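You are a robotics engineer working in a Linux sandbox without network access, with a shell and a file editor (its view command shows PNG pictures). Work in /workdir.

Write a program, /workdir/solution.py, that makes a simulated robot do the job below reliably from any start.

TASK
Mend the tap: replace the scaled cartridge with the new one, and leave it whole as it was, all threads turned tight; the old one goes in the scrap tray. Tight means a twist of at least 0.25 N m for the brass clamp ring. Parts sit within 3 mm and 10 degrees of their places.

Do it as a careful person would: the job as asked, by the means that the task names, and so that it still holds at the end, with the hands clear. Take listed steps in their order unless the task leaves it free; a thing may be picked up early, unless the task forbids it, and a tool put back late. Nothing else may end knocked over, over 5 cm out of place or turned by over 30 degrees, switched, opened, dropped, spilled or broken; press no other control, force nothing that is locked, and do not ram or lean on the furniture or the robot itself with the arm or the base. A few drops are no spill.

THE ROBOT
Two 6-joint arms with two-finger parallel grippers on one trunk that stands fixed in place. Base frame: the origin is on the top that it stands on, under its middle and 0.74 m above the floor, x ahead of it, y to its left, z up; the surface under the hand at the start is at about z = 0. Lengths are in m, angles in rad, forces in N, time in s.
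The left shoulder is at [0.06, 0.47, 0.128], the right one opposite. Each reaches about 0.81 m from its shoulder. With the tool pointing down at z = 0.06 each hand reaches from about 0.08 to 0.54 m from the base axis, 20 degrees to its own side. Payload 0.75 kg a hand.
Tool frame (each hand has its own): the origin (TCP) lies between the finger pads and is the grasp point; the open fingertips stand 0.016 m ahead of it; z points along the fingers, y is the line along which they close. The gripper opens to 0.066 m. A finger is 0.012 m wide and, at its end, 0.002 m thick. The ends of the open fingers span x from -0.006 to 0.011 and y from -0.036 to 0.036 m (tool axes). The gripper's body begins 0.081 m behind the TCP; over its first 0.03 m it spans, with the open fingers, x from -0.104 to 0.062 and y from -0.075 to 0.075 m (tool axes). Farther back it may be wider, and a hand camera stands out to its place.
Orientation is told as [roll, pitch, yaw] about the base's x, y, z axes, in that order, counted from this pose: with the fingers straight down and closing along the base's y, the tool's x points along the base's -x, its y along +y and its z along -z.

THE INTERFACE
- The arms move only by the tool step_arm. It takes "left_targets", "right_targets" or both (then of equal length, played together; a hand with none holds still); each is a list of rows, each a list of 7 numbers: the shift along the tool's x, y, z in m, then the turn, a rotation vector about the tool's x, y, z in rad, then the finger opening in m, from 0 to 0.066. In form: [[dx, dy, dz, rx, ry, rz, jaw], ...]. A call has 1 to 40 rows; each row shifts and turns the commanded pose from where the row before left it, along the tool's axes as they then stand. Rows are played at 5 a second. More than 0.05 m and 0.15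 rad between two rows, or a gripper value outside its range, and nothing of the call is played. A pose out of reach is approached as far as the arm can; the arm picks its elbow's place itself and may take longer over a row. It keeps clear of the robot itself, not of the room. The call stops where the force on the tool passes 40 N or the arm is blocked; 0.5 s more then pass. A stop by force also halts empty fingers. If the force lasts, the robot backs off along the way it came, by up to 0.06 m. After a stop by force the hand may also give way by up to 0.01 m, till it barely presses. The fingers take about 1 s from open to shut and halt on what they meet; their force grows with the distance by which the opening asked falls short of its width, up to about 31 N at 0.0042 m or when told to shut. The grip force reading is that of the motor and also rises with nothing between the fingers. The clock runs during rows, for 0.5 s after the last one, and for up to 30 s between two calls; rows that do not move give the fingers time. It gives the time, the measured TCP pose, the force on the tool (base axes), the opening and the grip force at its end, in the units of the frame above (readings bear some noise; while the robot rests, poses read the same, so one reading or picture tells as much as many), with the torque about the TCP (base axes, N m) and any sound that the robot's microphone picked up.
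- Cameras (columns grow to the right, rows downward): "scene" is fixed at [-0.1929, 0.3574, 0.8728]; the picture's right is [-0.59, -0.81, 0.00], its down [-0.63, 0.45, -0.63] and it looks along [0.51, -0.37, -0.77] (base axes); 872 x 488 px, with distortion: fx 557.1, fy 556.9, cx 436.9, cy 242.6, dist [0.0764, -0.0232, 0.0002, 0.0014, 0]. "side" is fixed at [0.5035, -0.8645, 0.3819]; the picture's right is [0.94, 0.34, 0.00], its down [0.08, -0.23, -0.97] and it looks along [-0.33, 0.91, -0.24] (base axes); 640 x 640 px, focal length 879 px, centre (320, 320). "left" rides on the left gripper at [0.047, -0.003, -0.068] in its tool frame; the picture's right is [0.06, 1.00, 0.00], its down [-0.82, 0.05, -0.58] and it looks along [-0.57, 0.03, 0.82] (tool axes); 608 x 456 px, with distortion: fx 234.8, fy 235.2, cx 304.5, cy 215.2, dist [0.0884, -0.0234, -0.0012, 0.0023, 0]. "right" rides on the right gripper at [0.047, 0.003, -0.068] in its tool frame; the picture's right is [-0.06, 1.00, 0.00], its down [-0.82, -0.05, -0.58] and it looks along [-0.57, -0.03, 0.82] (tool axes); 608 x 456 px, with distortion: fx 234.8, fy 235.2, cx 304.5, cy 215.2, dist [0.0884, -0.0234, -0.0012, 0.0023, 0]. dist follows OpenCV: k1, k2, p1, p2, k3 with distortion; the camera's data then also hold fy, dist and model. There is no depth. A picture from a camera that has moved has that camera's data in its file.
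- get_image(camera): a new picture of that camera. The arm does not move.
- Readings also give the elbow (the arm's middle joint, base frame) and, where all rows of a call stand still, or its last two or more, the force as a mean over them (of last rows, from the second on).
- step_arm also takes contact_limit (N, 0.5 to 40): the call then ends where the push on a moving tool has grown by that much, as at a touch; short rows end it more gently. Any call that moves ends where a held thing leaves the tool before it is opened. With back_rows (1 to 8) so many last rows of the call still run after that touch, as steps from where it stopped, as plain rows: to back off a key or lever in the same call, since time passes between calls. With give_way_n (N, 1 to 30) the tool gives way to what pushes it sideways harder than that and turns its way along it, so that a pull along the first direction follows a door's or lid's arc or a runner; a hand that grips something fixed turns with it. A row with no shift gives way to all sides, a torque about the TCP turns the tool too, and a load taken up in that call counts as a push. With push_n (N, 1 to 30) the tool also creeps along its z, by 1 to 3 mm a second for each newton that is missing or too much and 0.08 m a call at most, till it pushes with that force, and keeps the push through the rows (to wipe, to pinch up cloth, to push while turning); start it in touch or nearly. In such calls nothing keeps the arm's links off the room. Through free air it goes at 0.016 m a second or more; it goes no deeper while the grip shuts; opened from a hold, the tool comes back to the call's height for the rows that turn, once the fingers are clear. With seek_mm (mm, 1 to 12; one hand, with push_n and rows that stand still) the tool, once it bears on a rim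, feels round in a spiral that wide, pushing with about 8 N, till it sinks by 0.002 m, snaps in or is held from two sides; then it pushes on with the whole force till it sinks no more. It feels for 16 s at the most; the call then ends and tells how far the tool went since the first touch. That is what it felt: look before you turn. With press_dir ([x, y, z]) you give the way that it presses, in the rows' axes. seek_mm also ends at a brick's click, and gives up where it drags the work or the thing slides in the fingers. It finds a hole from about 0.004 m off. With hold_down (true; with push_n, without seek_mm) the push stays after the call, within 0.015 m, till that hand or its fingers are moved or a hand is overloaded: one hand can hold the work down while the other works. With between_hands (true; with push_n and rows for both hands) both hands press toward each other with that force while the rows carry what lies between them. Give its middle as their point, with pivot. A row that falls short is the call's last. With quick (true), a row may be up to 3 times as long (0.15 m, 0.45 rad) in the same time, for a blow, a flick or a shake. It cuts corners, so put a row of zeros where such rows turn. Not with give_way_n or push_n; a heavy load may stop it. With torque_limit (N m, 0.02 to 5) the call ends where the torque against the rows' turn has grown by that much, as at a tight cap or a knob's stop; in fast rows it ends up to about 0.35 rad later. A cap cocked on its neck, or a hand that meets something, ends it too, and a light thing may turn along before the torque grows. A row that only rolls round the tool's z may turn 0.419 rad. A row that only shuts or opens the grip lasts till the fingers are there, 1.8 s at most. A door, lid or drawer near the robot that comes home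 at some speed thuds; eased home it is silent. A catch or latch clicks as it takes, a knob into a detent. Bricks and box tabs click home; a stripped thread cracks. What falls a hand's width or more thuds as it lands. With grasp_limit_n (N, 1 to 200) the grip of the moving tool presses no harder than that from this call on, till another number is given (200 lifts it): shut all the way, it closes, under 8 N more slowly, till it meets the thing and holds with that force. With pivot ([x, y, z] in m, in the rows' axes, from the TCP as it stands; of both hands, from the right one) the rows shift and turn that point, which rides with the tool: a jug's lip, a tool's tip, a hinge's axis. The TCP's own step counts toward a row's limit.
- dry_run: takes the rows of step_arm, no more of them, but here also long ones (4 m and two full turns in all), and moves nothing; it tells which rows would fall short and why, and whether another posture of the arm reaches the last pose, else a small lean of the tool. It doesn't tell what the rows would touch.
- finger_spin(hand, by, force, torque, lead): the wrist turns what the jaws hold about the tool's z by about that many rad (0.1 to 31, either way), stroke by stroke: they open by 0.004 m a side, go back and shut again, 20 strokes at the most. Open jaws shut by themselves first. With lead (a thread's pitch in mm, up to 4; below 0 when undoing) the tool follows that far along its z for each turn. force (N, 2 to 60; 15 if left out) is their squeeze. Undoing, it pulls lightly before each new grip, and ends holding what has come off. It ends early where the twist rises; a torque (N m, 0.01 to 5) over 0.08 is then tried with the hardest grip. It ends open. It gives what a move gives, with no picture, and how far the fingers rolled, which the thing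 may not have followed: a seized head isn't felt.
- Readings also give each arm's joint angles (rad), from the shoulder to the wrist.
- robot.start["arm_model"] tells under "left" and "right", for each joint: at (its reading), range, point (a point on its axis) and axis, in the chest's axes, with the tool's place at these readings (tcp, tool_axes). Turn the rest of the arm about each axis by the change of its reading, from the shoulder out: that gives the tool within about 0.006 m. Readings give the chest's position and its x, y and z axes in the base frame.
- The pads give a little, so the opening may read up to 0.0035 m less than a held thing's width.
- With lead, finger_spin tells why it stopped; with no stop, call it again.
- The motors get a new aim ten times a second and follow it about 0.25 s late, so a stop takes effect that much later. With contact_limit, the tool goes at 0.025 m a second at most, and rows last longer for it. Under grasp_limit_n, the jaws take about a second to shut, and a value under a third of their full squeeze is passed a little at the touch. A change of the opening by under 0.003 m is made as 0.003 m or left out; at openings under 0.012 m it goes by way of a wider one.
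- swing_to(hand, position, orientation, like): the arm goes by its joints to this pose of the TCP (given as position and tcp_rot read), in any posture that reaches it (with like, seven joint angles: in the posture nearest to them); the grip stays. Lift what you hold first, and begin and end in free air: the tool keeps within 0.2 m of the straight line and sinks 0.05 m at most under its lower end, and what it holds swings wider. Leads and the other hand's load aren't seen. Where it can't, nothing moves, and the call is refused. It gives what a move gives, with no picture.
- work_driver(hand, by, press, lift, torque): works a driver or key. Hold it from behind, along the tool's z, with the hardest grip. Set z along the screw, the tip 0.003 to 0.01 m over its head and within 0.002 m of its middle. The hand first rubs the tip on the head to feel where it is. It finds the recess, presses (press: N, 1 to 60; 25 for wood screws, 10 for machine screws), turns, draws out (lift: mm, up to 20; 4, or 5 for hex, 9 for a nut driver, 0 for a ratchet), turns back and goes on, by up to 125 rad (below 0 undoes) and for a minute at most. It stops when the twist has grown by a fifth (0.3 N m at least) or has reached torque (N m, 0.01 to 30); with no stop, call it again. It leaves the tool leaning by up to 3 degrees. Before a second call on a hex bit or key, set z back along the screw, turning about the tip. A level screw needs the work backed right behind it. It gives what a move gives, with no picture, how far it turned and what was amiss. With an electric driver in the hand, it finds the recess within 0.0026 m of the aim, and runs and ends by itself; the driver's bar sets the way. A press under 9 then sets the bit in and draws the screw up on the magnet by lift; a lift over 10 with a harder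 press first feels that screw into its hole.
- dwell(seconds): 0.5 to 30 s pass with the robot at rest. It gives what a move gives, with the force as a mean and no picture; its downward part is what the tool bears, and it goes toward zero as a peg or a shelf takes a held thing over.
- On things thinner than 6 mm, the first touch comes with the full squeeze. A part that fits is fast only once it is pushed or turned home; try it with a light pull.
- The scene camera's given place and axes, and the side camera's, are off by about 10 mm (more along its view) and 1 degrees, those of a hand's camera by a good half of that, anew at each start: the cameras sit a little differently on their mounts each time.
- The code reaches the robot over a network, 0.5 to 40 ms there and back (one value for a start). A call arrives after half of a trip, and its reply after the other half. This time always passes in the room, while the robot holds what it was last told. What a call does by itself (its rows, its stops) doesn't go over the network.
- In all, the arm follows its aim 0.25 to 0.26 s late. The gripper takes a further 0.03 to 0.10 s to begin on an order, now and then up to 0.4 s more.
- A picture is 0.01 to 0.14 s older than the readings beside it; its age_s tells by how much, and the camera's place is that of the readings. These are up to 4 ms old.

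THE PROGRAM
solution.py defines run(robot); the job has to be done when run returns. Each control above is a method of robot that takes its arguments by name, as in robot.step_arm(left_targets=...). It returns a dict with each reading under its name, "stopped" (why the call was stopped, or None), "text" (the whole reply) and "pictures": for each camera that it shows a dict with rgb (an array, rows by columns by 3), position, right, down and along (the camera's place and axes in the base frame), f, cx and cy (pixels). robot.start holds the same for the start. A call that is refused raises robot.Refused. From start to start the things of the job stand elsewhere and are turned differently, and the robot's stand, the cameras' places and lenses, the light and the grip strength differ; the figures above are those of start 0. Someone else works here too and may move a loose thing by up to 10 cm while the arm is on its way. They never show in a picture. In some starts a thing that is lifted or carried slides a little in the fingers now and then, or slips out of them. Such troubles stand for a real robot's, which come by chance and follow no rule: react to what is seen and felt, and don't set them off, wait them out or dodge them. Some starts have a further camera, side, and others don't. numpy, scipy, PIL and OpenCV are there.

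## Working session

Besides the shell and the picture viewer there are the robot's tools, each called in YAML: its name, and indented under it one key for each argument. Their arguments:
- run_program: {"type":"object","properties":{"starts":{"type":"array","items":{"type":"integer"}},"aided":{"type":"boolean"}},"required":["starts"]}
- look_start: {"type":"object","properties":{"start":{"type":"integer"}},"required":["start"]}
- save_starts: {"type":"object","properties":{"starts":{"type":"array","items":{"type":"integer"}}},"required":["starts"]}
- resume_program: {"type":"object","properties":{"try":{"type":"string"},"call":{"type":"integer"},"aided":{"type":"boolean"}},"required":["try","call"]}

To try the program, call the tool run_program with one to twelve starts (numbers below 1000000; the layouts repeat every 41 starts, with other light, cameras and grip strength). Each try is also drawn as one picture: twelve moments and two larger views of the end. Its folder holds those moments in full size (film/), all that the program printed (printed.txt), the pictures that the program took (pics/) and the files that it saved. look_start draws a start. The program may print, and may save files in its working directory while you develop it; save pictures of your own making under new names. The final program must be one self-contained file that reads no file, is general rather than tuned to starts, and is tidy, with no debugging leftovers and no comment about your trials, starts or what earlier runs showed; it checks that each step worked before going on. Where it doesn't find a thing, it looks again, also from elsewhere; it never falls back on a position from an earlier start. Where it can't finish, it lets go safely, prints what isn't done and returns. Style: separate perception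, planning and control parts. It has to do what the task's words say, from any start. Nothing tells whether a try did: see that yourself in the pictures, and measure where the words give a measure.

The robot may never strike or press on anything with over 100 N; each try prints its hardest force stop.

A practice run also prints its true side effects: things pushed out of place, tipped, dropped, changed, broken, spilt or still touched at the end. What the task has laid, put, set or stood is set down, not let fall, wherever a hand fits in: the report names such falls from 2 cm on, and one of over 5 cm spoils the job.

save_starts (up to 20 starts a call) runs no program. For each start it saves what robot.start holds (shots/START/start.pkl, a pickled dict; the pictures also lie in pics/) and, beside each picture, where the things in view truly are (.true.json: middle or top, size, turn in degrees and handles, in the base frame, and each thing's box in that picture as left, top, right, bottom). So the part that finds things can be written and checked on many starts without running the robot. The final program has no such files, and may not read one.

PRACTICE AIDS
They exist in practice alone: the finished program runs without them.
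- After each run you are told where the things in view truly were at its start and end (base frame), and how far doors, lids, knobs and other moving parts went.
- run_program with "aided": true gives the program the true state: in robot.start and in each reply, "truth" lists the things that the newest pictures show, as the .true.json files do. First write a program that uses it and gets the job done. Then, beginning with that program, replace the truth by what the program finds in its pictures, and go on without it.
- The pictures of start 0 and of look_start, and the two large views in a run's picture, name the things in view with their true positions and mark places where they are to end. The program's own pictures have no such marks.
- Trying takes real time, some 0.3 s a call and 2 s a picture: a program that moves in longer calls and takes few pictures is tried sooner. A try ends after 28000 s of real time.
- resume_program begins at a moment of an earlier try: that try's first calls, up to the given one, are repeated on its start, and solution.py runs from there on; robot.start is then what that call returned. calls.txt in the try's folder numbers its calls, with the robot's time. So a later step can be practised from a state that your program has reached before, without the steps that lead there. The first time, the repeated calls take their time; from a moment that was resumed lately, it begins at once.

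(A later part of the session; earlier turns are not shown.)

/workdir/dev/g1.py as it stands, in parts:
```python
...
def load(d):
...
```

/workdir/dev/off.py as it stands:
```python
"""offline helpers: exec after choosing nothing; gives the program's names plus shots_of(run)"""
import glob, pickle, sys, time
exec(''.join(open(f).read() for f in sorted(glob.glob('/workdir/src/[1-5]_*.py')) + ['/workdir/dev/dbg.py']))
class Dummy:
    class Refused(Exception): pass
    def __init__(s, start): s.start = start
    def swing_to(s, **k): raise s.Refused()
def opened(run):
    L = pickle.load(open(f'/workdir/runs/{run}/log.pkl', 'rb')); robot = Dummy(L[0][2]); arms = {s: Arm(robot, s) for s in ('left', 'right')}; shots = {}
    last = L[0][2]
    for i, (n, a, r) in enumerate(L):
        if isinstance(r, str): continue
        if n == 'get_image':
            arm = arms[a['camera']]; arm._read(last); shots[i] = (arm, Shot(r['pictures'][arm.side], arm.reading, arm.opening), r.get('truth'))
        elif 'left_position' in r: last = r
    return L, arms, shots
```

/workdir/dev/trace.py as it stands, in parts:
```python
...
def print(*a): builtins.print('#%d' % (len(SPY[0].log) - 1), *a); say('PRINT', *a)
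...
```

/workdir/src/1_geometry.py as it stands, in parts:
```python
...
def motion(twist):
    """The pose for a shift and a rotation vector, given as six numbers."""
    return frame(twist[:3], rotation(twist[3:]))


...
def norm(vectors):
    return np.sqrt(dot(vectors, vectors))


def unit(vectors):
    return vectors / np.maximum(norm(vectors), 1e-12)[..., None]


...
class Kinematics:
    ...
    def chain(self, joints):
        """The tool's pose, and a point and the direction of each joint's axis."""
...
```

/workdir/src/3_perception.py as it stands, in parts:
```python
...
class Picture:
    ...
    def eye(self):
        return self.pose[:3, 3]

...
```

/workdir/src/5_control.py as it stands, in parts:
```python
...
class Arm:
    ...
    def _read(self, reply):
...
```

```bash
cd /workdir && cp -r src dev/src_v025 && awk '/FALL/{f=1} /set_down/{if(f)exit} f' runs/025_start16/dev.txt | grep -v "  rummage" | cut -c1-200; grep -B8 -A12 "stopped on its way" runs/025_start16/dev.txt | cut -c1-200; grep STOP runs/025_start*/dev.txt | grep -v torque | cut -c1-150;  awk '/FALL/{f=1} /set_down/{if(f)exit} f' runs/025_start0/dev.txt | grep -v "  rummage" | cut -c1-200
```

```text
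#220    FALL scaled cartridge from [0.27  0.072 0.143] in tap [[-6.5  1.8 41.1] mm, lean [ 3.5 -0.8], yaw 0.4]
#220  PRINT Trouble: the scaled cartridge slipped out of the fingers.
#223  scrap scaled cartridge t=382
#223   _search scaled cartridge 0.14 t=382
#235     refit_on_axis scaled cartridge 0.48 moved [-3.6 -6.2 95.7] yaw -113.8 tilt 0.5 lean 0.5 yaw -113.8 | true@235 [0.263, 0.062, 0.13] d=[3 3 0] yaw -116.0 tilt 1 2.1s
#235     locate scaled cartridge 0.48 moved [-3.6 -6.2 95.7] yaw -113.8 tilt 0.5 lean 0.5 yaw -113.8 | true@235 [0.263, 0.062, 0.13] d=[3 3 0] yaw -116.0 tilt 1 3.5s
#235   _study scaled cartridge t=408
#244     refit_on_axis scaled cartridge 0.00 moved [-266.4  -66.2  -95.7] yaw 113.8 tilt 0.5 lean 0.0 yaw 0.0 | true@244 [0.263, 0.062, 0.13] d=[-262  -62  -96] yaw -116.0 tilt 1 1.7s
#244     locate scaled cartridge 0.00 moved [-266.4  -66.2  -95.7] yaw 113.8 tilt 0.5 lean 0.0 yaw 0.0 | true@244 [0.263, 0.062, 0.13] d=[-262  -62  -96] yaw -116.0 tilt 1 1.8s
#244   _search scaled cartridge 0.14 t=431
#252     refit_on_axis scaled cartridge 0.00 moved [-270.   -72.4    0. ] yaw 0.0 tilt 0.0 lean 0.0 yaw 0.0 | true@252 [0.263, 0.062, 0.13] d=[-262  -62  -96] yaw -116.0 tilt 1 1.5s
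#252     locate scaled cartridge 0.29 moved [145.8  18.4   4.5] yaw 154.9 tilt 93.5 lean 93.5 yaw 154.9 | true@252 [0.263, 0.062, 0.13] d=[ 157   43 -108] yaw -116.0 tilt 1 2.5s
#252   _study scaled cartridge t=451
#262     locate scaled cartridge 0.17 moved [ 17.1 -18.6  -4.6] yaw 67.2 tilt 94.2 lean 2.9 yaw -140.9 | true@262 [0.263, 0.062, 0.13] d=[169   9 -96] yaw -116.0 tilt 1 2.5s
#262   _search scaled cartridge 0.3 t=478
#269     refit_on_axis scaled cartridge 0.00 moved [-270.   -72.4    0. ] yaw 0.0 tilt 0.0 lean 0.0 yaw 0.0 | true@269 [0.263, 0.062, 0.13] d=[-262  -62  -96] yaw -116.0 tilt 1 1.1s
#269     locate scaled cartridge 0.28 moved [202.7 114.7  -4. ] yaw -35.3 tilt 4.8 lean 4.8 yaw -35.3 | true@269 [0.263, 0.062, 0.13] d=[ 212  123 -100] yaw -116.0 tilt 1 2.0s
#269   _study scaled cartridge t=498
#279     locate scaled cartridge 0.00 moved [-472.8 -187.1    4. ] yaw 35.3 tilt 4.8 lean 0.0 yaw 0.0 | true@279 [0.263, 0.062, 0.13] d=[-262  -62  -96] yaw -116.0 tilt 1 0.0s
#279   _search scaled cartridge 2 t=521
#312     refit_on_axis scaled cartridge 0.00 moved [-270.   -72.4    0. ] yaw 0.0 tilt 0.0 lean 0.0 yaw 0.0 | true@311 [0.263, 0.062, 0.13] d=[-262  -62  -96] yaw -116.0 tilt 1 2.8s
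#312     locate scaled cartridge 0.16 moved [ 131.8 -360.8   -2.4] yaw 176.3 tilt 93.3 lean 93.3 yaw 176.3 | true@311 [0.263, 0.062, 0.13] d=[ 138 -335 -114] yaw -116.0 tilt 1 4.6s
#312  PRINT Trouble: the scaled cartridge is not to be found.
#312  scrap scaled cartridge t=594
#312   _search scaled cartridge 0.14 t=594
#322     refit_on_axis scaled cartridge 0.00 moved [-270.   -72.4    0. ] yaw 0.0 tilt 0.0 lean 0.0 yaw 0.0 | true@322 [0.263, 0.062, 0.13] d=[-262  -62  -96] yaw -116.0 tilt 1 1.5s
#322     locate scaled cartridge 0.24 moved [-86.7 -32.8   8.7] yaw 162.8 tilt 89.4 lean 89.4 yaw 162.8 | true@322 [0.263, 0.062, 0.13] d=[ -77   -8 -102] yaw -116.0 tilt 1 2.6s
#322   _search scaled cartridge 0.14 t=625
#329     refit_on_axis scaled cartridge 0.48 moved [-3.8 -6.1 95.8] yaw -113.9 tilt 0.4 lean 0.4 yaw -113.9 | true@329 [0.263, 0.062, 0.13] d=[3 3 0] yaw -116.0 tilt 1 1.5s
#329     locate scaled cartridge 0.48 moved [-3.8 -6.1 95.8] yaw -113.9 tilt 0.4 lean 0.4 yaw -113.9 | true@329 [0.263, 0.062, 0.13] d=[3 3 0] yaw -116.0 tilt 1 2.6s
#329   _study scaled cartridge t=643
#336     refit_on_axis scaled cartridge 0.00 moved [-266.2  -66.3  -95.8] yaw 113.9 tilt 0.4 lean 0.0 yaw 0.0 | true@336 [0.263, 0.062, 0.13] d=[-262  -62  -96] yaw -116.0 tilt 1 1.6s
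#336     locate scaled cartridge 0.00 moved [-266.2  -66.3  -95.8] yaw 113.9 tilt 0.4 lean 0.0 yaw 0.0 | true@336 [0.263, 0.062, 0.13] d=[-262  -62  -96] yaw -116.0 tilt 1 1.7s
#336   _search scaled cartridge 0.3 t=663
#346     refit_on_axis scaled cartridge 0.00 moved [-270.   -72.4    0. ] yaw 0.0 tilt 0.0 lean 0.0 yaw 0.0 | true@346 [0.263, 0.062, 0.13] d=[-262  -62  -96] yaw -116.0 tilt 1 1.0s
#346     locate scaled cartridge 0.00 moved [-270.   -72.4    0. ] yaw 0.0 tilt 0.0 lean 0.0 yaw 0.0 | true@346 [0.263, 0.062, 0.13] d=[-262  -62  -96] yaw -116.0 tilt 1 1.1s
#346   _search scaled cartridge 2 t=688
#379     refit_on_axis scaled cartridge 0.38 moved [-7.2 -3.2 99. ] yaw -111.2 tilt 2.0 lean 2.0 yaw -111.2 | true@378 [0.263, 0.062, 0.13] d=[0 6 3] yaw -116.0 tilt 1 2.5s
#379     locate scaled cartridge 0.38 moved [-7.2 -3.2 99. ] yaw -111.2 tilt 2.0 lean 2.0 yaw -111.2 | true@378 [0.263, 0.062, 0.13] d=[0 6 3] yaw -116.0 tilt 1 4.1s
#379   _study scaled cartridge t=763
#389     refit_on_axis scaled cartridge 0.42 moved [ 3.7 -3.5 -4.3] yaw -4.1 tilt 1.4 lean 1.8 yaw -115.3 | true@389 [0.263, 0.062, 0.13] d=[ 3  3 -1] yaw -116.0 tilt 1 1.7s
#389     locate scaled cartridge 0.42 moved [ 3.7 -3.5 -4.3] yaw -4.1 tilt 1.4 lean 1.8 yaw -115.3 | true@389 [0.263, 0.062, 0.13] d=[ 3  3 -1] yaw -116.0 tilt 1 1.7s
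#389     study scaled cartridge 0.43 moved [ 3.8 -3.6 -4.3] yaw -4.4 tilt 2.0 lean 0.0 yaw -115.6 | true@389 [0.263, 0.062, 0.13] d=[ 3  2 -1] yaw -116.0 tilt 1 0.2s
#389    plan scaled cartridge L none 0.7s
#389    plan scaled cartridge R 0.37 w 35 lean 9 roll -11; standing lean 10 0.1s
#395    refit_tap tap 0.48 moved [-0.   0.6  0.1] yaw 0.2 tilt 0.2 lean 0.4 yaw -106.2 | true@395 [0.244, 0.069, 0.055] d=[ 3  4 -1] yaw -107.0 tilt 0 0.1s
#401    refit_tap tap 0.35 moved [ 0.5 -0.  -0.7] yaw 0.0 tilt 0.1 lean 0.3 yaw -106.2 | true@401 [0.244, 0.069, 0.055] d=[ 4  4 -1] yaw -107.0 tilt 0 0.1s
#408    pinch scaled cartridge 0.0335 force 33.7
#409    press F=0 in tap [[ 0.6  0.2 12.6] mm, lean [-0.2  0.1], yaw -9.2] w 0.0335 Fz -12.4
#410    press F=0 in tap [[ 1.2 -0.  15.5] mm, lean [-0.3  0.1], yaw -9.1] w 0.0335 Fz -20.1
#411    press F=0 in tap [[ 1.7  0.1 15.8] mm, lean [-0.4  0.1], yaw -9.1] w 0.0335 Fz -2.3
#412    STOP step_arm stopped in row 2 (right hand): the force on the tool passed its limit at 40 N (the reading []
#413    press F=4 in tap [[ 1.6  0.2 16.8] mm, lean [-0.1 -0. ], yaw -9.2] w 0.0332 Fz 4.6
#414    STOP step_arm stopped in row 2 (right hand): the force on the tool passed its limit at 40 N (the reading []
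#415    press F=4 in tap [[ 1.6  0.2 16.8] mm, lean [-0.1 -0. ], yaw -9.2] w 0.0332 Fz 5.6
#416    STOP step_arm stopped in row 2 (right hand): the force on the tool passed its limit at 40 N (the reading []
#417    press F=8 in tap [[ 1.7  0.4 18.4] mm, lean [0.2 0.1], yaw -9.2] w 0.0332 Fz 5.2
#418    STOP step_arm stopped in row 2 (right hand): the force on the tool passed its limit at 40 N (the reading []
#419    press F=8 in tap [[ 1.  -0.1 22.6] mm, lean [0.1 0.1], yaw -9.1] w 0.0332 Fz 3.4
#420    press F=8 in tap [[-2.5 -0.8 32.8] mm, lean [ 0.8 -0. ], yaw -9.0] w 0.0332 Fz -9.5
#424    refit_held scaled cartridge 0.35 moved [ 0.9  0.5 -0.4] yaw -0.3 tilt 0.5 lean 1.1 yaw 179.4 | true@424 [0.25, -0.27, 0.133] d=[ 4  4 -1] yaw 180.0 tilt 3 0.1s
#424    refit_thing scrap tray 0.79 moved [ 0.3 -0.3 -0.1] yaw -0.2 tilt 0.2 lean 0.1 yaw -111.7 | true@424 [0.211, -0.281, 0.018] d=[ 2  3 -1] yaw -112.0 tilt 0 0.0s
#604     plan dome L 0.60 w 58 lean 0 roll -2; standing lean 0 0.1s
#604     plan dome R none 0.0s
#607     refit_thing dome 0.40 moved [ 0.3 -0.1 -0.6] yaw 0.7 tilt 0.3 lean 0.4 yaw -119.1 | true@607 [0.154, 0.174, 0.019] d=[ 2  2 -1] yaw -121.0 tilt 0 0.1s
#609     refit_thing dome 0.47 moved [0.2 0.2 0.9] yaw -0.2 tilt 0.5 lean 0.2 yaw -119.3 | true@609 [0.154, 0.174, 0.019] d=[3 3 0] yaw -121.0 tilt 0 0.1s
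#611     pinch dome 0.0545 force 32.1
#615     refit_held dome 0.66 moved [-0.2  0.8 -7.1] yaw 0.6 tilt 0.7 lean 1.3 yaw -104.8 | true@615 [0.286, 0.024, 0.177] d=[3 3 0] yaw -106.0 tilt 2 0.1s
#615     refit_tap tap 0.62 moved [-0.5 -0.1 -0.3] yaw -0.0 tilt 0.7 lean 0.2 yaw -105.7 | true@615 [0.245, 0.069, 0.055] d=[ 2  3 -1] yaw -107.0 tilt 0 0.1s
#617    STOP step_arm stopped in row 4 (left hand): the force on the tool passed its limit at 40 N (the readings []
#618  PRINT Trouble: the left arm was stopped on its way.
#618  put_aside left t=1115
#622    refit_held dome 0.37 moved [-0.2  0.7  0.1] yaw 0.0 tilt 1.2 lean 1.1 yaw -119.6 | true@622 [0.174, 0.155, 0.107] d=[1 3 0] yaw -121.0 tilt 6 0.1s
#622   set_down left . t=1119
#625     press F=0 in tap [[-101.2 -133.1  -96.6] mm, lean [ 0.2 -0.4], yaw -14.4] w 0.0545 Fz 14.5
#629     refit_thing dome 0.48 moved [-0.3 -0.6 -0.8] yaw -0.7 tilt 0.1 lean 0.1 yaw -120.7 | true@629 [0.163, 0.197, 0.019] d=[ 2  2 -1] yaw -122.0 tilt 0 0.1s
#629  fit dome t=1127
#629   _slide_on dome t=1127
#629     plan dome L 0.60 w 58 lean 0 roll -6; standing lean 0 0.1s
#629     plan dome R none 0.0s
#633     refit_thing dome 0.44 moved [ 0.5 -0.5 -1.1] yaw -0.2 tilt 0.6 lean 0.7 yaw -120.9 | true@633 [0.163, 0.197, 0.019] d=[ 2  2 -2] yaw -122.0 tilt 0 0.1s
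#635     refit_thing dome 0.48 moved [-0.1  0.6  1.5] yaw 0.3 tilt 0.9 lean 0.2 yaw -120.6 | true@635 [0.163, 0.197, 0.019] d=[2 2 0] yaw -122.0 tilt 0 0.1s
#641     pinch dome 0.0545 force 32.6
runs/025_start0/dev.txt:#212   STOP step_arm stopped in row 7 (left hand): the held thing left the tool; the commanded pose is now the  []
runs/025_start16/dev.txt:#211    STOP step_arm stopped in row 2 (right hand): the force on the tool passed its limit at 40 N (the reading []
runs/025_start16/dev.txt:#219    STOP step_arm stopped in row 2 (right hand): the held thing left the tool; the commanded pose is now the []
runs/025_start16/dev.txt:#412    STOP step_arm stopped in row 2 (right hand): the force on the tool passed its limit at 40 N (the reading []
runs/025_start16/dev.txt:#414    STOP step_arm stopped in row 2 (right hand): the force on the tool passed its limit at 40 N (the reading []
runs/025_start16/dev.txt:#416    STOP step_arm stopped in row 2 (right hand): the force on the tool passed its limit at 40 N (the reading []
runs/025_start16/dev.txt:#418    STOP step_arm stopped in row 2 (right hand): the force on the tool passed its limit at 40 N (the reading []
runs/025_start16/dev.txt:#617    STOP step_arm stopped in row 4 (left hand): the force on the tool passed its limit at 40 N (the readings []
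runs/025_start26/dev.txt:#213    STOP step_arm stopped in row 2 (right hand): the force on the tool passed its limit at 40 N (the reading []
runs/025_start26/dev.txt:#215    STOP step_arm stopped in row 2 (right hand): the force on the tool passed its limit at 40 N (the reading []
#213   FALL scaled cartridge from [ 0.256 -0.082  0.141] in tap [[188.4 -38.3  40.9] mm, lean [-11.1  -1.4], yaw -11.0]
#213  PRINT Trouble: the scaled cartridge slipped out of the fingers.
#216  scrap scaled cartridge t=377
#216   _search scaled cartridge 0.14 t=377
#227     locate scaled cartridge 0.51 moved [-36.1  57.2  -1.1] yaw -74.9 tilt 0.3 lean 0.3 yaw -74.9 | true@227 [0.223, -0.027, 0.034] d=[-2  1 -1] yaw -76.0 tilt 0 2.1s
#227   _study scaled cartridge t=403
#238     locate scaled cartridge 0.45 moved [-0.4  1.2  0.3] yaw -169.9 tilt 0.2 lean 0.5 yaw 115.2 | true@238 [0.223, -0.027, 0.034] d=[-4  5 -1] yaw -76.0 tilt 0 3.1s
#238     study scaled cartridge 0.45 moved [-0.5  1.2  0.3] yaw -167.6 tilt 0.3 lean 0.0 yaw 117.5 | true@238 [0.223, -0.027, 0.034] d=[-4  5 -1] yaw -76.0 tilt 0 0.2s
#238    plan scaled cartridge L 1.05 w 35 lean 19 roll -8; standing lean 19 0.2s
#238    plan scaled cartridge R 0.07 w 35 lean 0 roll -2; standing lean 0 0.0s
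#242    refit_thing scaled cartridge 0.47 moved [-0.2 -0.   0.3] yaw -0.2 tilt 0.3 lean 0.3 yaw 117.3 | true@242 [0.223, -0.027, 0.034] d=[-4  4 -1] yaw -76.0 tilt 0 0.0s
#244    refit_thing scaled cartridge 0.46 moved [-0.2  0.5 -0.3] yaw 0.3 tilt 0.5 lean 0.8 yaw 117.7 | true@244 [0.223, -0.027, 0.034] d=[-4  5 -1] yaw -76.0 tilt 0 0.1s
#246    pinch scaled cartridge 0.0334 force 30.6
#249    refit_held scaled cartridge 0.39 moved [ 0.2  1.3 -4.2] yaw -5.9 tilt 2.7 lean 2.4 yaw 113.6 | true@249 [0.256, -0.101, 0.128] d=[-2  6 -3] yaw -73.0 tilt 1 0.1s
#249    refit_thing scrap tray 0.81 moved [0.2 0.1 0.2] yaw -0.0 tilt 0.0 lean 0.3 yaw -80.4 | true@249 [0.244, -0.141, 0.018] d=[-1  1 -1] yaw -81.0 tilt 0 0.0s
```

```bash
cd /workdir && cat > dev/raw.py <<'EOF'
"""raw.py RUN side a b [text]"""
import pickle,sys
L=pickle.load(open(f'/workdir/runs/{sys.argv[1]}/log.pkl','rb')); s=sys.argv[2]
for i in range(int(sys.argv[3]),int(sys.argv[4])+1):
    n,a,r=L[i]
    if isinstance(r,str): print(i,n,r[:200]); continue
    if s+'_position' in r:
        print(i,n,len(a.get(s+'_targets',[])),r[s+'_position'],'F',r[s+'_ft_force'],'M',r[s+'_moment'],'w',r[s+'_width'],[(t['name'][-9:],t['centre'],t.get('tilt')) for t in r.get('truth') or [] if any(k in t['name'] for k in sys.argv[5:])])
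        if r.get('stopped'): print('    ',r['stopped'][:700])
EOF
python dev/raw.py 025_start16 left 611 621 dome; python dev/raw.py 025_start16 right 408 420 scaled | cut -c1-420
```

```text
611 step_arm 2 [0.1539, 0.1727, 0.0229] F [2.5, -3.6, -0.2] M [0.21, 0.11, 0.03] w 0.0545 [('rome dome', [0.155, 0.174, 0.019], 0)]
612 step_arm 7 [0.1537, 0.1711, 0.1902] F [0.4, -1.2, -8.0] M [-0.29, -0.16, -0.06] w 0.0545 [('rome dome', [0.155, 0.174, 0.179], 1)]
613 step_arm 8 [0.2863, 0.0215, 0.1872] F [-11.6, 22.0, -9.7] M [-0.25, -0.15, -0.06] w 0.0545 [('rome dome', [0.286, 0.025, 0.176], 2)]
614 step_arm 2 [0.2862, 0.0204, 0.1881] F [-10.7, 22.1, -9.1] M [-0.33, -0.06, -0.04] w 0.0545 [('rome dome', [0.286, 0.024, 0.177], 2)]
616 step_arm 4 [0.2653, 0.0535, 0.1967] F [14.7, -31.7, 7.8] M [0.07, -0.06, 0.05] w 0.0545 [('rome dome', [0.266, 0.056, 0.185], 3)]
617 step_arm 4 [0.268, 0.0508, 0.1818] F [-3.2, 5.5, -9.0] M [-0.59, -0.32, 0.02] w 0.0545 [('rome dome', [0.269, 0.053, 0.171], 8)]
     stopped in row 4 (left hand): the force on the tool passed its limit at 40 N (the readings are from after the stop); the commanded pose is now the measured one
618 swing_to 0 [0.2696, 0.0477, 0.1808] F [0.9, -2.8, 0.8] M [0.12, 0.01, 0.02] w 0.0545 [('rome dome', [0.27, 0.05, 0.17], 9)]
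619 step_arm 3 [0.269, 0.0483, 0.2001] F [-1.2, 2.4, -8.6] M [-0.26, -0.16, 0.0] w 0.0545 [('rome dome', [0.27, 0.05, 0.189], 10)]
620 step_arm 6 [0.1712, 0.1534, 0.2001] F [6.0, -14.4, 3.5] M [-0.12, 0.02, 0.04] w 0.0545 [('rome dome', [0.173, 0.156, 0.189], 5)]
621 step_arm 6 [0.1727, 0.1523, 0.1185] F [0.3, -1.6, 4.8] M [0.2, 0.12, 0.01] w 0.0545 [('rome dome', [0.174, 0.155, 0.107], 6)]
408 step_arm 2 [0.2689, 0.0648, 0.1331] F [-5.3, -11.0, -7.0] M [0.48, -0.34, -0.01] w 0.0335 [('cartridge', [0.264, 0.062, 0.13], 2)]
409 step_arm 2 [0.2689, 0.0644, 0.1342] F [-10.8, -30.4, -12.4] M [0.46, -0.38, -0.03] w 0.0335 [('cartridge', [0.263, 0.061, 0.131], 1)]
410 step_arm 2 [0.2685, 0.0639, 0.1371] F [-5.8, -17.1, -20.1] M [0.54, -0.23, 0.04] w 0.0335 [('cartridge', [0.263, 0.061, 0.134], 1)]
411 step_arm 2 [0.2685, 0.0635, 0.1374] F [1.2, 5.5, -2.3] M [-0.29, 0.03, -0.04] w 0.0335 [('cartridge', [0.263, 0.06, 0.134], 1)]
412 step_arm 2 [0.2685, 0.0637, 0.1385] F [-2.4, -4.4, -1.5] M [0.1, -0.03, -0.04] w 0.0332 [('cartridge', [0.263, 0.061, 0.135], 1)]
     stopped in row 2 (right hand): the force on the tool passed its limit at 40 N (the readings are from after the stop); the commanded pose is now the measured one
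413 swing_to 0 [0.2685, 0.0634, 0.1385] F [-2.9, -8.9, 4.6] M [0.28, 0.01, 0.02] w 0.0332 [('cartridge', [0.263, 0.06, 0.135], 2)]
414 step_arm 2 [0.2685, 0.0636, 0.1385] F [-2.6, -7.7, -2.1] M [0.12, 0.0, 0.03] w 0.0332 [('cartridge', [0.263, 0.06, 0.135], 1)]
     stopped in row 2 (right hand): the force on the tool passed its limit at 40 N (the readings are from after the stop); the commanded pose is now the measured one
415 swing_to 0 [0.2685, 0.0634, 0.1385] F [-3.3, -7.4, 5.6] M [0.15, 0.04, 0.02] w 0.0332 [('cartridge', [0.263, 0.06, 0.135], 2)]
416 step_arm 2 [0.2687, 0.0634, 0.1399] F [-2.1, -6.1, -2.1] M [0.23, 0.0, 0.0] w 0.0332 [('cartridge', [0.263, 0.06, 0.137], 2)]
     stopped in row 2 (right hand): the force on the tool passed its limit at 40 N (the readings are from after the stop); the commanded pose is now the measured one
417 swing_to 0 [0.2687, 0.063, 0.14] F [-2.4, -8.5, 5.2] M [0.26, -0.05, 0.01] w 0.0332 [('cartridge', [0.263, 0.06, 0.137], 2)]
418 step_arm 2 [0.2685, 0.0642, 0.1442] F [-3.8, -10.6, -1.1] M [0.11, -0.01, 0.01] w 0.0332 [('cartridge', [0.263, 0.061, 0.14], 2)]
     stopped in row 2 (right hand): the force on the tool passed its limit at 40 N (the readings are from after the stop); the commanded pose is now the measured one
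419 swing_to 0 [0.2685, 0.0639, 0.1442] F [-3.3, -9.7, 3.4] M [0.26, -0.06, 0.04] w 0.0332 [('cartridge', [0.263, 0.061, 0.14], 2)]
420 step_arm 2 [0.2686, 0.0671, 0.1544] F [-5.1, -13.6, -9.5] M [0.4, -0.19, 0.07] w 0.0332 [('cartridge', [0.263, 0.064, 0.151], 3)]
```

```bash
cd /workdir && cat > dev/j2.py <<'EOF'
exec(open('/workdir/dev/off.py').read())
rows=[]
for run in sys.argv[1:]:
    L,arms,_=opened(run)
    for i,(n,a,r) in enumerate(L):
        if n!='step_arm' or isinstance(r,str): continue
        s='left' if 'left_targets' in a else 'right'; arm=arms[s]; arm._read(r); F=np.array(r[s+'_ft_force']); k=arm.kinematics
        wrist=k.chain(arm.reading)[1][4]; rad=unit(wrist-k.shoulder)
        rows.append((arm.reading[2],norm(F),F@rad,'force on the tool' in (r['stopped'] or ''),r[s+'_width']>0.06))
        if rows[-1][3]: print(run,i,s,'bend %.2f'%arm.reading[2],'rows',len(a[s+'_targets']),r['stopped'][:18])
R=np.array(rows,float); print(arms['left'].kinematics.links,arms['left'].kinematics.wrist_in_tool)
for lo in np.arange(0.2,2.2,0.15):
    m=(R[:,0]>=lo)&(R[:,0]<lo+.15)&(R[:,4]>0)
    if m.any(): print('%.2f n=%d'%(lo,m.sum()),'|F| 50/90/100',np.percentile(R[m,1],[50,90,100]).round(),'radial min/max',R[m,2].min().round(),R[m,2].max().round())
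EOF
python dev/j2.py 025_start0 025_start16 025_start26 025_start12 024_start3 019_start8 019_start15
```

```text
025_start16 211 right bend 0.75 rows 2 stopped in row 2 (
025_start16 412 right bend 0.73 rows 2 stopped in row 2 (
025_start16 414 right bend 0.74 rows 2 stopped in row 2 (
025_start16 416 right bend 0.74 rows 2 stopped in row 2 (
025_start16 418 right bend 0.71 rows 2 stopped in row 2 (
025_start16 617 left bend 1.31 rows 4 stopped in row 4 (
025_start26 213 right bend 0.50 rows 2 stopped in row 2 (
025_start26 215 right bend 0.42 rows 2 stopped in row 2 (
024_start3 218 right bend 0.71 rows 2 stopped in row 2 (
024_start3 330 left bend 1.33 rows 2 stopped in row 2 (
019_start8 176 right bend 0.88 rows 2 stopped in row 2 (
019_start8 178 right bend 0.90 rows 3 stopped in row 3 (
[0.3059 0.3   ] [-0.0001  0.     -0.1998]
0.20 n=4 |F| 50/90/100 [11. 20. 23.] radial min/max -23.0 11.0
0.35 n=35 |F| 50/90/100 [18. 28. 32.] radial min/max -32.0 18.0
0.50 n=55 |F| 50/90/100 [25. 32. 35.] radial min/max -32.0 34.0
0.65 n=40 |F| 50/90/100 [26. 29. 32.] radial min/max -29.0 31.0
0.80 n=190 |F| 50/90/100 [14. 26. 31.] radial min/max -28.0 31.0
0.95 n=87 |F| 50/90/100 [15. 24. 26.] radial min/max -24.0 25.0
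1.10 n=119 |F| 50/90/100 [18. 21. 23.] radial min/max -22.0 22.0
1.25 n=297 |F| 50/90/100 [ 8. 18. 22.] radial min/max -20.0 22.0
1.40 n=208 |F| 50/90/100 [ 8. 17. 20.] radial min/max -19.0 19.0
1.55 n=141 |F| 50/90/100 [ 7. 15. 18.] radial min/max -18.0 16.0
1.70 n=218 |F| 50/90/100 [10. 13. 16.] radial min/max -14.0 16.0
1.85 n=22 |F| 50/90/100 [ 8. 12. 15.] radial min/max -11.0 14.0
2.00 n=38 |F| 50/90/100 [10. 13. 15.] radial min/max -13.0 13.0
2.15 n=40 |F| 50/90/100 [ 7. 12. 13.] radial min/max -11.0 11.0
```

```bash
cd /workdir && python - <<'EOF'
exec(open('/workdir/dev/off.py').read())
L,arms,_=opened('025_start16'); arm=arms['left']
C=pickle.load(open('/workdir/runs/025_start16/cases.pkl','rb')); c=[c for c in C if c['call']==615][-1]; print(c['kind'],c['pose'][:3,3], c['pictures'][0]['tool'][:3,3])
for i in range(612,622):
    n,a,r=L[i]
    if n=='step_arm':
        T=np.eye(4); arm._read(L[i-1][2] if 'left_position' in L[i-1][2] else L[i-2][2]); T=arm.read_pose.copy(); P=[T[:3,3].copy()]; j0=arm.reading
        for row in a['left_targets']: T=T@motion(np.array(row[:6])); P.append(T[:3,3].copy())
        arm._read(r); print(i,'cmd steps',(np.diff(P,axis=0)*1000).round(1).tolist(),'went',((arm.read_pose[:3,3]-P[0])*1000).round(1),'dj',np.degrees(arm.reading-j0).round(1), r['left_elbow'])
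print(L[616][2]['text'][:900])
print([(t['name'],t['centre'],t['size']) for t in L[616][2]['truth']])
EOF
```

```text
refit_tap [ 0.2659  0.0661 -0.0005] [0.2903 0.0249 0.189 ]
612 cmd steps [[0.4, -3.5, 27.3], [-0.3, 0.4, 29.6], [-0.4, 0.5, 34.3], [-0.3, 0.5, 34.2], [-0.3, 0.4, 29.5], [-0.2, 0.3, 20.2], [0.0, 0.0, 0.0]] went [ -0.2  -1.6 167.3] dj [  0.  -13.4 -19.8   0.2  33.4  -0.7] [0.065, 0.455, 0.4338]
613 cmd steps [[14.5, -16.8, -10.7], [19.4, -21.3, -1.1], [22.3, -25.3, -1.3], [23.4, -26.6, -1.4], [22.2, -25.3, -1.3], [18.8, -21.3, -1.1], [13.0, -14.8, -0.8], [0.0, 0.0, 0.0]] went [ 132.6 -149.6   -3. ] dj [ -9.5  39.  -53.3   0.2  14.7   4. ] [0.152, 0.2879, 0.3561]
614 cmd steps [[-1.6, -1.2, 1.6], [0.0, 0.0, 0.0]] went [-0.1 -1.1  0.9] dj [ 0.2  0.2 -0.5 -0.4  0.3  0.7] [0.152, 0.2858, 0.3551]
616 cmd steps [[-7.6, 15.2, 11.3], [-9.4, 16.3, 3.3], [-6.8, 11.9, 2.4], [0.0, 0.0, 0.0]] went [-20.9  33.1   8.6] dj [  0.  -11.4  16.7   1.1  -7.7  -0.7] [0.13, 0.3309, 0.3911]
617 cmd steps [[0.7, -1.1, -11.3], [-1.0, 2.5, -15.5], [-0.2, 0.9, -26.7], [0.0, 0.0, 0.0]] went [  2.7  -2.7 -14.9] dj [-0.1 -1.4  5.1 -0.  -6.7  0. ] [0.127, 0.337, 0.395]
619 cmd steps [[1.0, -1.9, 29.7], [-0.3, 0.5, 10.0], [0.0, 0.0, 0.0]] went [-0.6  0.6 19.3] dj [ 0.   0.  -3.7  0.   4.1  0.1] [0.1271, 0.3359, 0.394]
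620 cmd steps [[-16.8, 19.0, -7.2], [-21.6, 23.2, 0.6], [-23.9, 25.6, 0.6], [-22.0, 24.3, 0.6], [-14.6, 15.7, 0.4], [0.0, 0.0, 0.0]] went [-97.8 105.1   0. ] dj [  7.1 -23.   30.   -0.3  -2.   -7.6] [0.071, 0.4382, 0.432]
621 cmd steps [[0.6, -2.1, -23.4], [0.0, 0.2, -17.9], [0.0, 0.2, -19.8], [0.0, 0.2, -17.8], [0.0, 0.1, -12.1], [0.0, 0.0, 0.0]] went [  1.5  -1.1 -81.6] dj [ -0.3   3.8  11.7   0.3 -15.7   0. ] [0.0789, 0.4188, 0.429]
time: 1112.9
left_position: [0.2653, 0.0535, 0.1967]
left_tcp_rot: [-0.016, -0.042, -1.01]
left_ft_force: [14.7, -31.7, 7.8]
left_moment: [0.07, -0.06, 0.05]
left_width: 0.0545
left_finger_force: 31.9
left_joint angles: [1.108, 0.339, 0.0, 1.216, 0.012, 1.545, 0.098]
left_elbow: [0.13, 0.3309, 0.3911]
right_position: [0.2572, -0.4306, 0.3193]
right_tcp_rot: [-0.08, 0.023, 0.23]
right_ft_force: [-1.0, -0.9, 0.2]
right_moment: [0.0, 0.01, 0.0]
right_width: 0.0532
right_finger_force: 0.1
right_joint angles: [0.276, -0.457, 0.0, 1.707, -0.084, 1.916, 0.016]
right_elbow: [-0.016, -0.4921, 0.4239]
left joints allow a turn about the tool's z of: [3.142, -2.967]
chest position: [-0.0001, -0.0001, 0.128]
chest axes: [[1.0, 0.0, 0.0], [0.0, 1.0, 0.0001], [0.0, -0.0001, 1.0]]
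stops so far: 5, the hardest at 40 NTraceback (most recent call last):
  File "<stdin>", line 11, in <module>
KeyError: 'centre'
```

```bash
cd /workdir && python dev/raw.py 025_start16 left 613 619 dome new ring basin | cut -c1-330; python - <<'EOF'
import pickle
L=pickle.load(open('/workdir/runs/025_start16/log.pkl','rb'))
for i in (611,614,616,617): print([t for t in L[i][2]['truth'] if 'dome' in t['name'] or 'new c' in t['name']])
EOF
cp runs/025_start16/615_refit_held_dome.jpg pics/t.jpg; ls runs/025_start16/pics | grep -E "^6[0-3].*png"
```

```text
613 step_arm 8 [0.2863, 0.0215, 0.1872] F [-11.6, 22.0, -9.7] M [-0.25, -0.15, -0.06] w 0.0545 [('basin tap', [0.245, 0.069, 0.055], 0), ('cartridge', [0.263, 0.062, 0.118], 0), ('rome dome', [0.286, 0.025, 0.176], 2)]
614 step_arm 2 [0.2862, 0.0204, 0.1881] F [-10.7, 22.1, -9.1] M [-0.33, -0.06, -0.04] w 0.0545 [('basin tap', [0.245, 0.069, 0.055], 0), ('cartridge', [0.263, 0.062, 0.118], 0), ('rome dome', [0.286, 0.024, 0.177], 2)]
616 step_arm 4 [0.2653, 0.0535, 0.1967] F [14.7, -31.7, 7.8] M [0.07, -0.06, 0.05] w 0.0545 [('basin tap', [0.242, 0.078, 0.067], 10), ('cartridge', [0.253, 0.08, 0.132], 10), ('lamp ring', [0.254, 0.08, 0.127], 10), ('rome dome', [0.266, 0.056, 0.185], 3)]
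617 step_arm 4 [0.268, 0.0508, 0.1818] F [-3.2, 5.5, -9.0] M [-0.59, -0.32, 0.02] w 0.0545 [('basin tap', [0.242, 0.076, 0.065], 8), ('cartridge', [0.254, 0.076, 0.13], 8), ('lamp ring', [0.255, 0.077, 0.124], 8), ('rome dome', [0.269, 0.053, 0.171], 8)]
     stopped in row 4 (left hand): the force on the tool passed its limit at 40 N (the readings are from after the stop); the commanded pose is now the measured one
618 swing_to 0 [0.2696, 0.0477, 0.1808] F [0.9, -2.8, 0.8] M [0.12, 0.01, 0.02] w 0.0545 [('basin tap', [0.243, 0.075, 0.063], 7), ('cartridge', [0.255, 0.074, 0.128], 7), ('lamp ring', [0.256, 0.074, 0.123], 7), ('rome dome', [0.27, 0.05, 0.17], 9)]
619 step_arm 3 [0.269, 0.0483, 0.2001] F [-1.2, 2.4, -8.6] M [-0.26, -0.16, 0.0] w 0.0545 [('basin tap', [0.248, 0.071, 0.055], 0), ('cartridge', [0.267, 0.065, 0.118], 0), ('lamp ring', [0.268, 0.066, 0.113], 0), ('rome dome', [0.27, 0.05, 0.189], 10)]
[{'name': 'new cartridge', 'centre': [0.263, 0.062, 0.118], 'size': [0.038, 0.035, 0.068], 'yaw': -107.0, 'tilt': 0, 'foot_top_z': [0.084, 0.152]}, {'name': 'chrome dome', 'centre': [0.155, 0.174, 0.019], 'size': [0.058, 0.058, 0.038], 'yaw': -121.0, 'tilt': 0, 'foot_top_z': [0.0, 0.038]}]
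[{'name': 'new cartridge', 'centre': [0.263, 0.062, 0.118], 'size': [0.038, 0.035, 0.068], 'yaw': -107.0, 'tilt': 0, 'foot_top_z': [0.084, 0.152]}, {'name': 'chrome dome', 'centre': [0.286, 0.024, 0.177], 'size': [0.058, 0.058, 0.038], 'yaw': -106.0, 'tilt': 2, 'foot_top_z': [0.157, 0.197]}]
[{'name': 'new cartridge', 'centre': [0.253, 0.08, 0.132], 'size': [0.038, 0.035, 0.068], 'yaw': -104.0, 'tilt': 10, 'foot_top_z': [0.094, 0.169]}, {'name': 'chrome dome', 'centre': [0.266, 0.056, 0.185], 'size': [0.058, 0.058, 0.038], 'yaw': -107.0, 'tilt': 3, 'foot_top_z': [0.164, 0.206]}]
[{'name': 'new cartridge', 'centre': [0.254, 0.076, 0.13], 'size': [0.038, 0.035, 0.068], 'yaw': -104.0, 'tilt': 8, 'foot_top_z': [0.093, 0.167]}, {'name': 'chrome dome', 'centre': [0.269, 0.053, 0.171], 'size': [0.058, 0.058, 0.038], 'yaw': -107.0, 'tilt': 8, 'foot_top_z': [0.146, 0.195]}]
```

```bash
cd /workdir; ls; ls src dev runs; wc -l src/*; cat dev/b.sh; cat dev/mk.py
```

```text
cal
dev
pics
runs
shots
solution.py
src
start0
t_leaf.py
t_list.py
t_list2.py
dev:
a1.py
a10.py
a2.py
a3.py
a4.py
a5.py
a6.py
a7.py
a8.py
a9.py
b.sh
b1.py
b2.py
brief.py
c1.py
c10.py
c11.py
c2.py
c3.py
c4.py
c5.py
c6.py
c7.py
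c8.py
c9.py
calib.pkl
calls.py
cam.py
cases.py
d1.py
d2.py
d3.py
dbg.py
devlib.py
e1.py
e2.py
e3.py
e4.py
e5.py
e6.py
e7.py
e8.py
e9.py
ed1.py
f1.py
f2.py
f3.py
f4.py
f5.py
finger.pkl
g1.py
g2.py
g3.py
g4.py
h1.py
i1.py
i2.py
j1.py
j2.py
kin.py
lay.py
mk.py
moves.py
new_tail.py
off.py
p0.py
plot.py
raw.py
sheet.py
src_v019
src_v025
sub.py
tile.py
trace.py
view.py
xlib.py

runs:
004_start0
005_start0
006_start0
007_start0
008_start0
009_start0
010_start0
011_start1
011_start14
011_start37
011_start8
012_start1
012_start8
013_start0
014_start0
014_start1
014_start37
014_start5
015_start0
015_start14
015_start36
015_start9
016_start16
016_start25
016_start40
017_start16
017_start41
017_start43
017_start45
017_start51
017_start60
017_start68
017_start69
017_start74
017_start80
018_start11
018_start12
018_start15
018_start20
018_start26
018_start3
018_start32
018_start33
018_start37
018_start5
018_start6
018_start8
019_start0
019_start15
019_start3
019_start8
020_start8
021_start8
022_start8
023_start0
023_start16
023_start3
024_start0
024_start16
024_start26
024_start3
025_start0
025_start12
025_start16
025_start26

src:
1_geometry.py
2_shapes.py
3_perception.py
4_planning.py
5_control.py
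6_task.py
  206 src/1_geometry.py
  268 src/2_shapes.py
  469 src/3_perception.py
  274 src/4_planning.py
  647 src/5_control.py
   39 src/6_task.py
 1903 total
#!/bin/bash
# build the traced program; extra files are appended
cd /workdir && python dev/mk.py src/6_task.py dev/dbg.py dev/trace.py "$@"
#!/usr/bin/env python
"""mk.py [extra files]: solution.py = src/1..5 + given files (default src/6_task.py)"""
import sys,glob
extra=sys.argv[1:] or ['/workdir/src/6_task.py']
s=''.join(open(f).read() for f in sorted(glob.glob('/workdir/src/[1-5]_*.py'))+extra)
compile(s,'solution.py','exec'); open('/workdir/solution.py','w').write(s); print(len(s.split('\n')),'lines')
```

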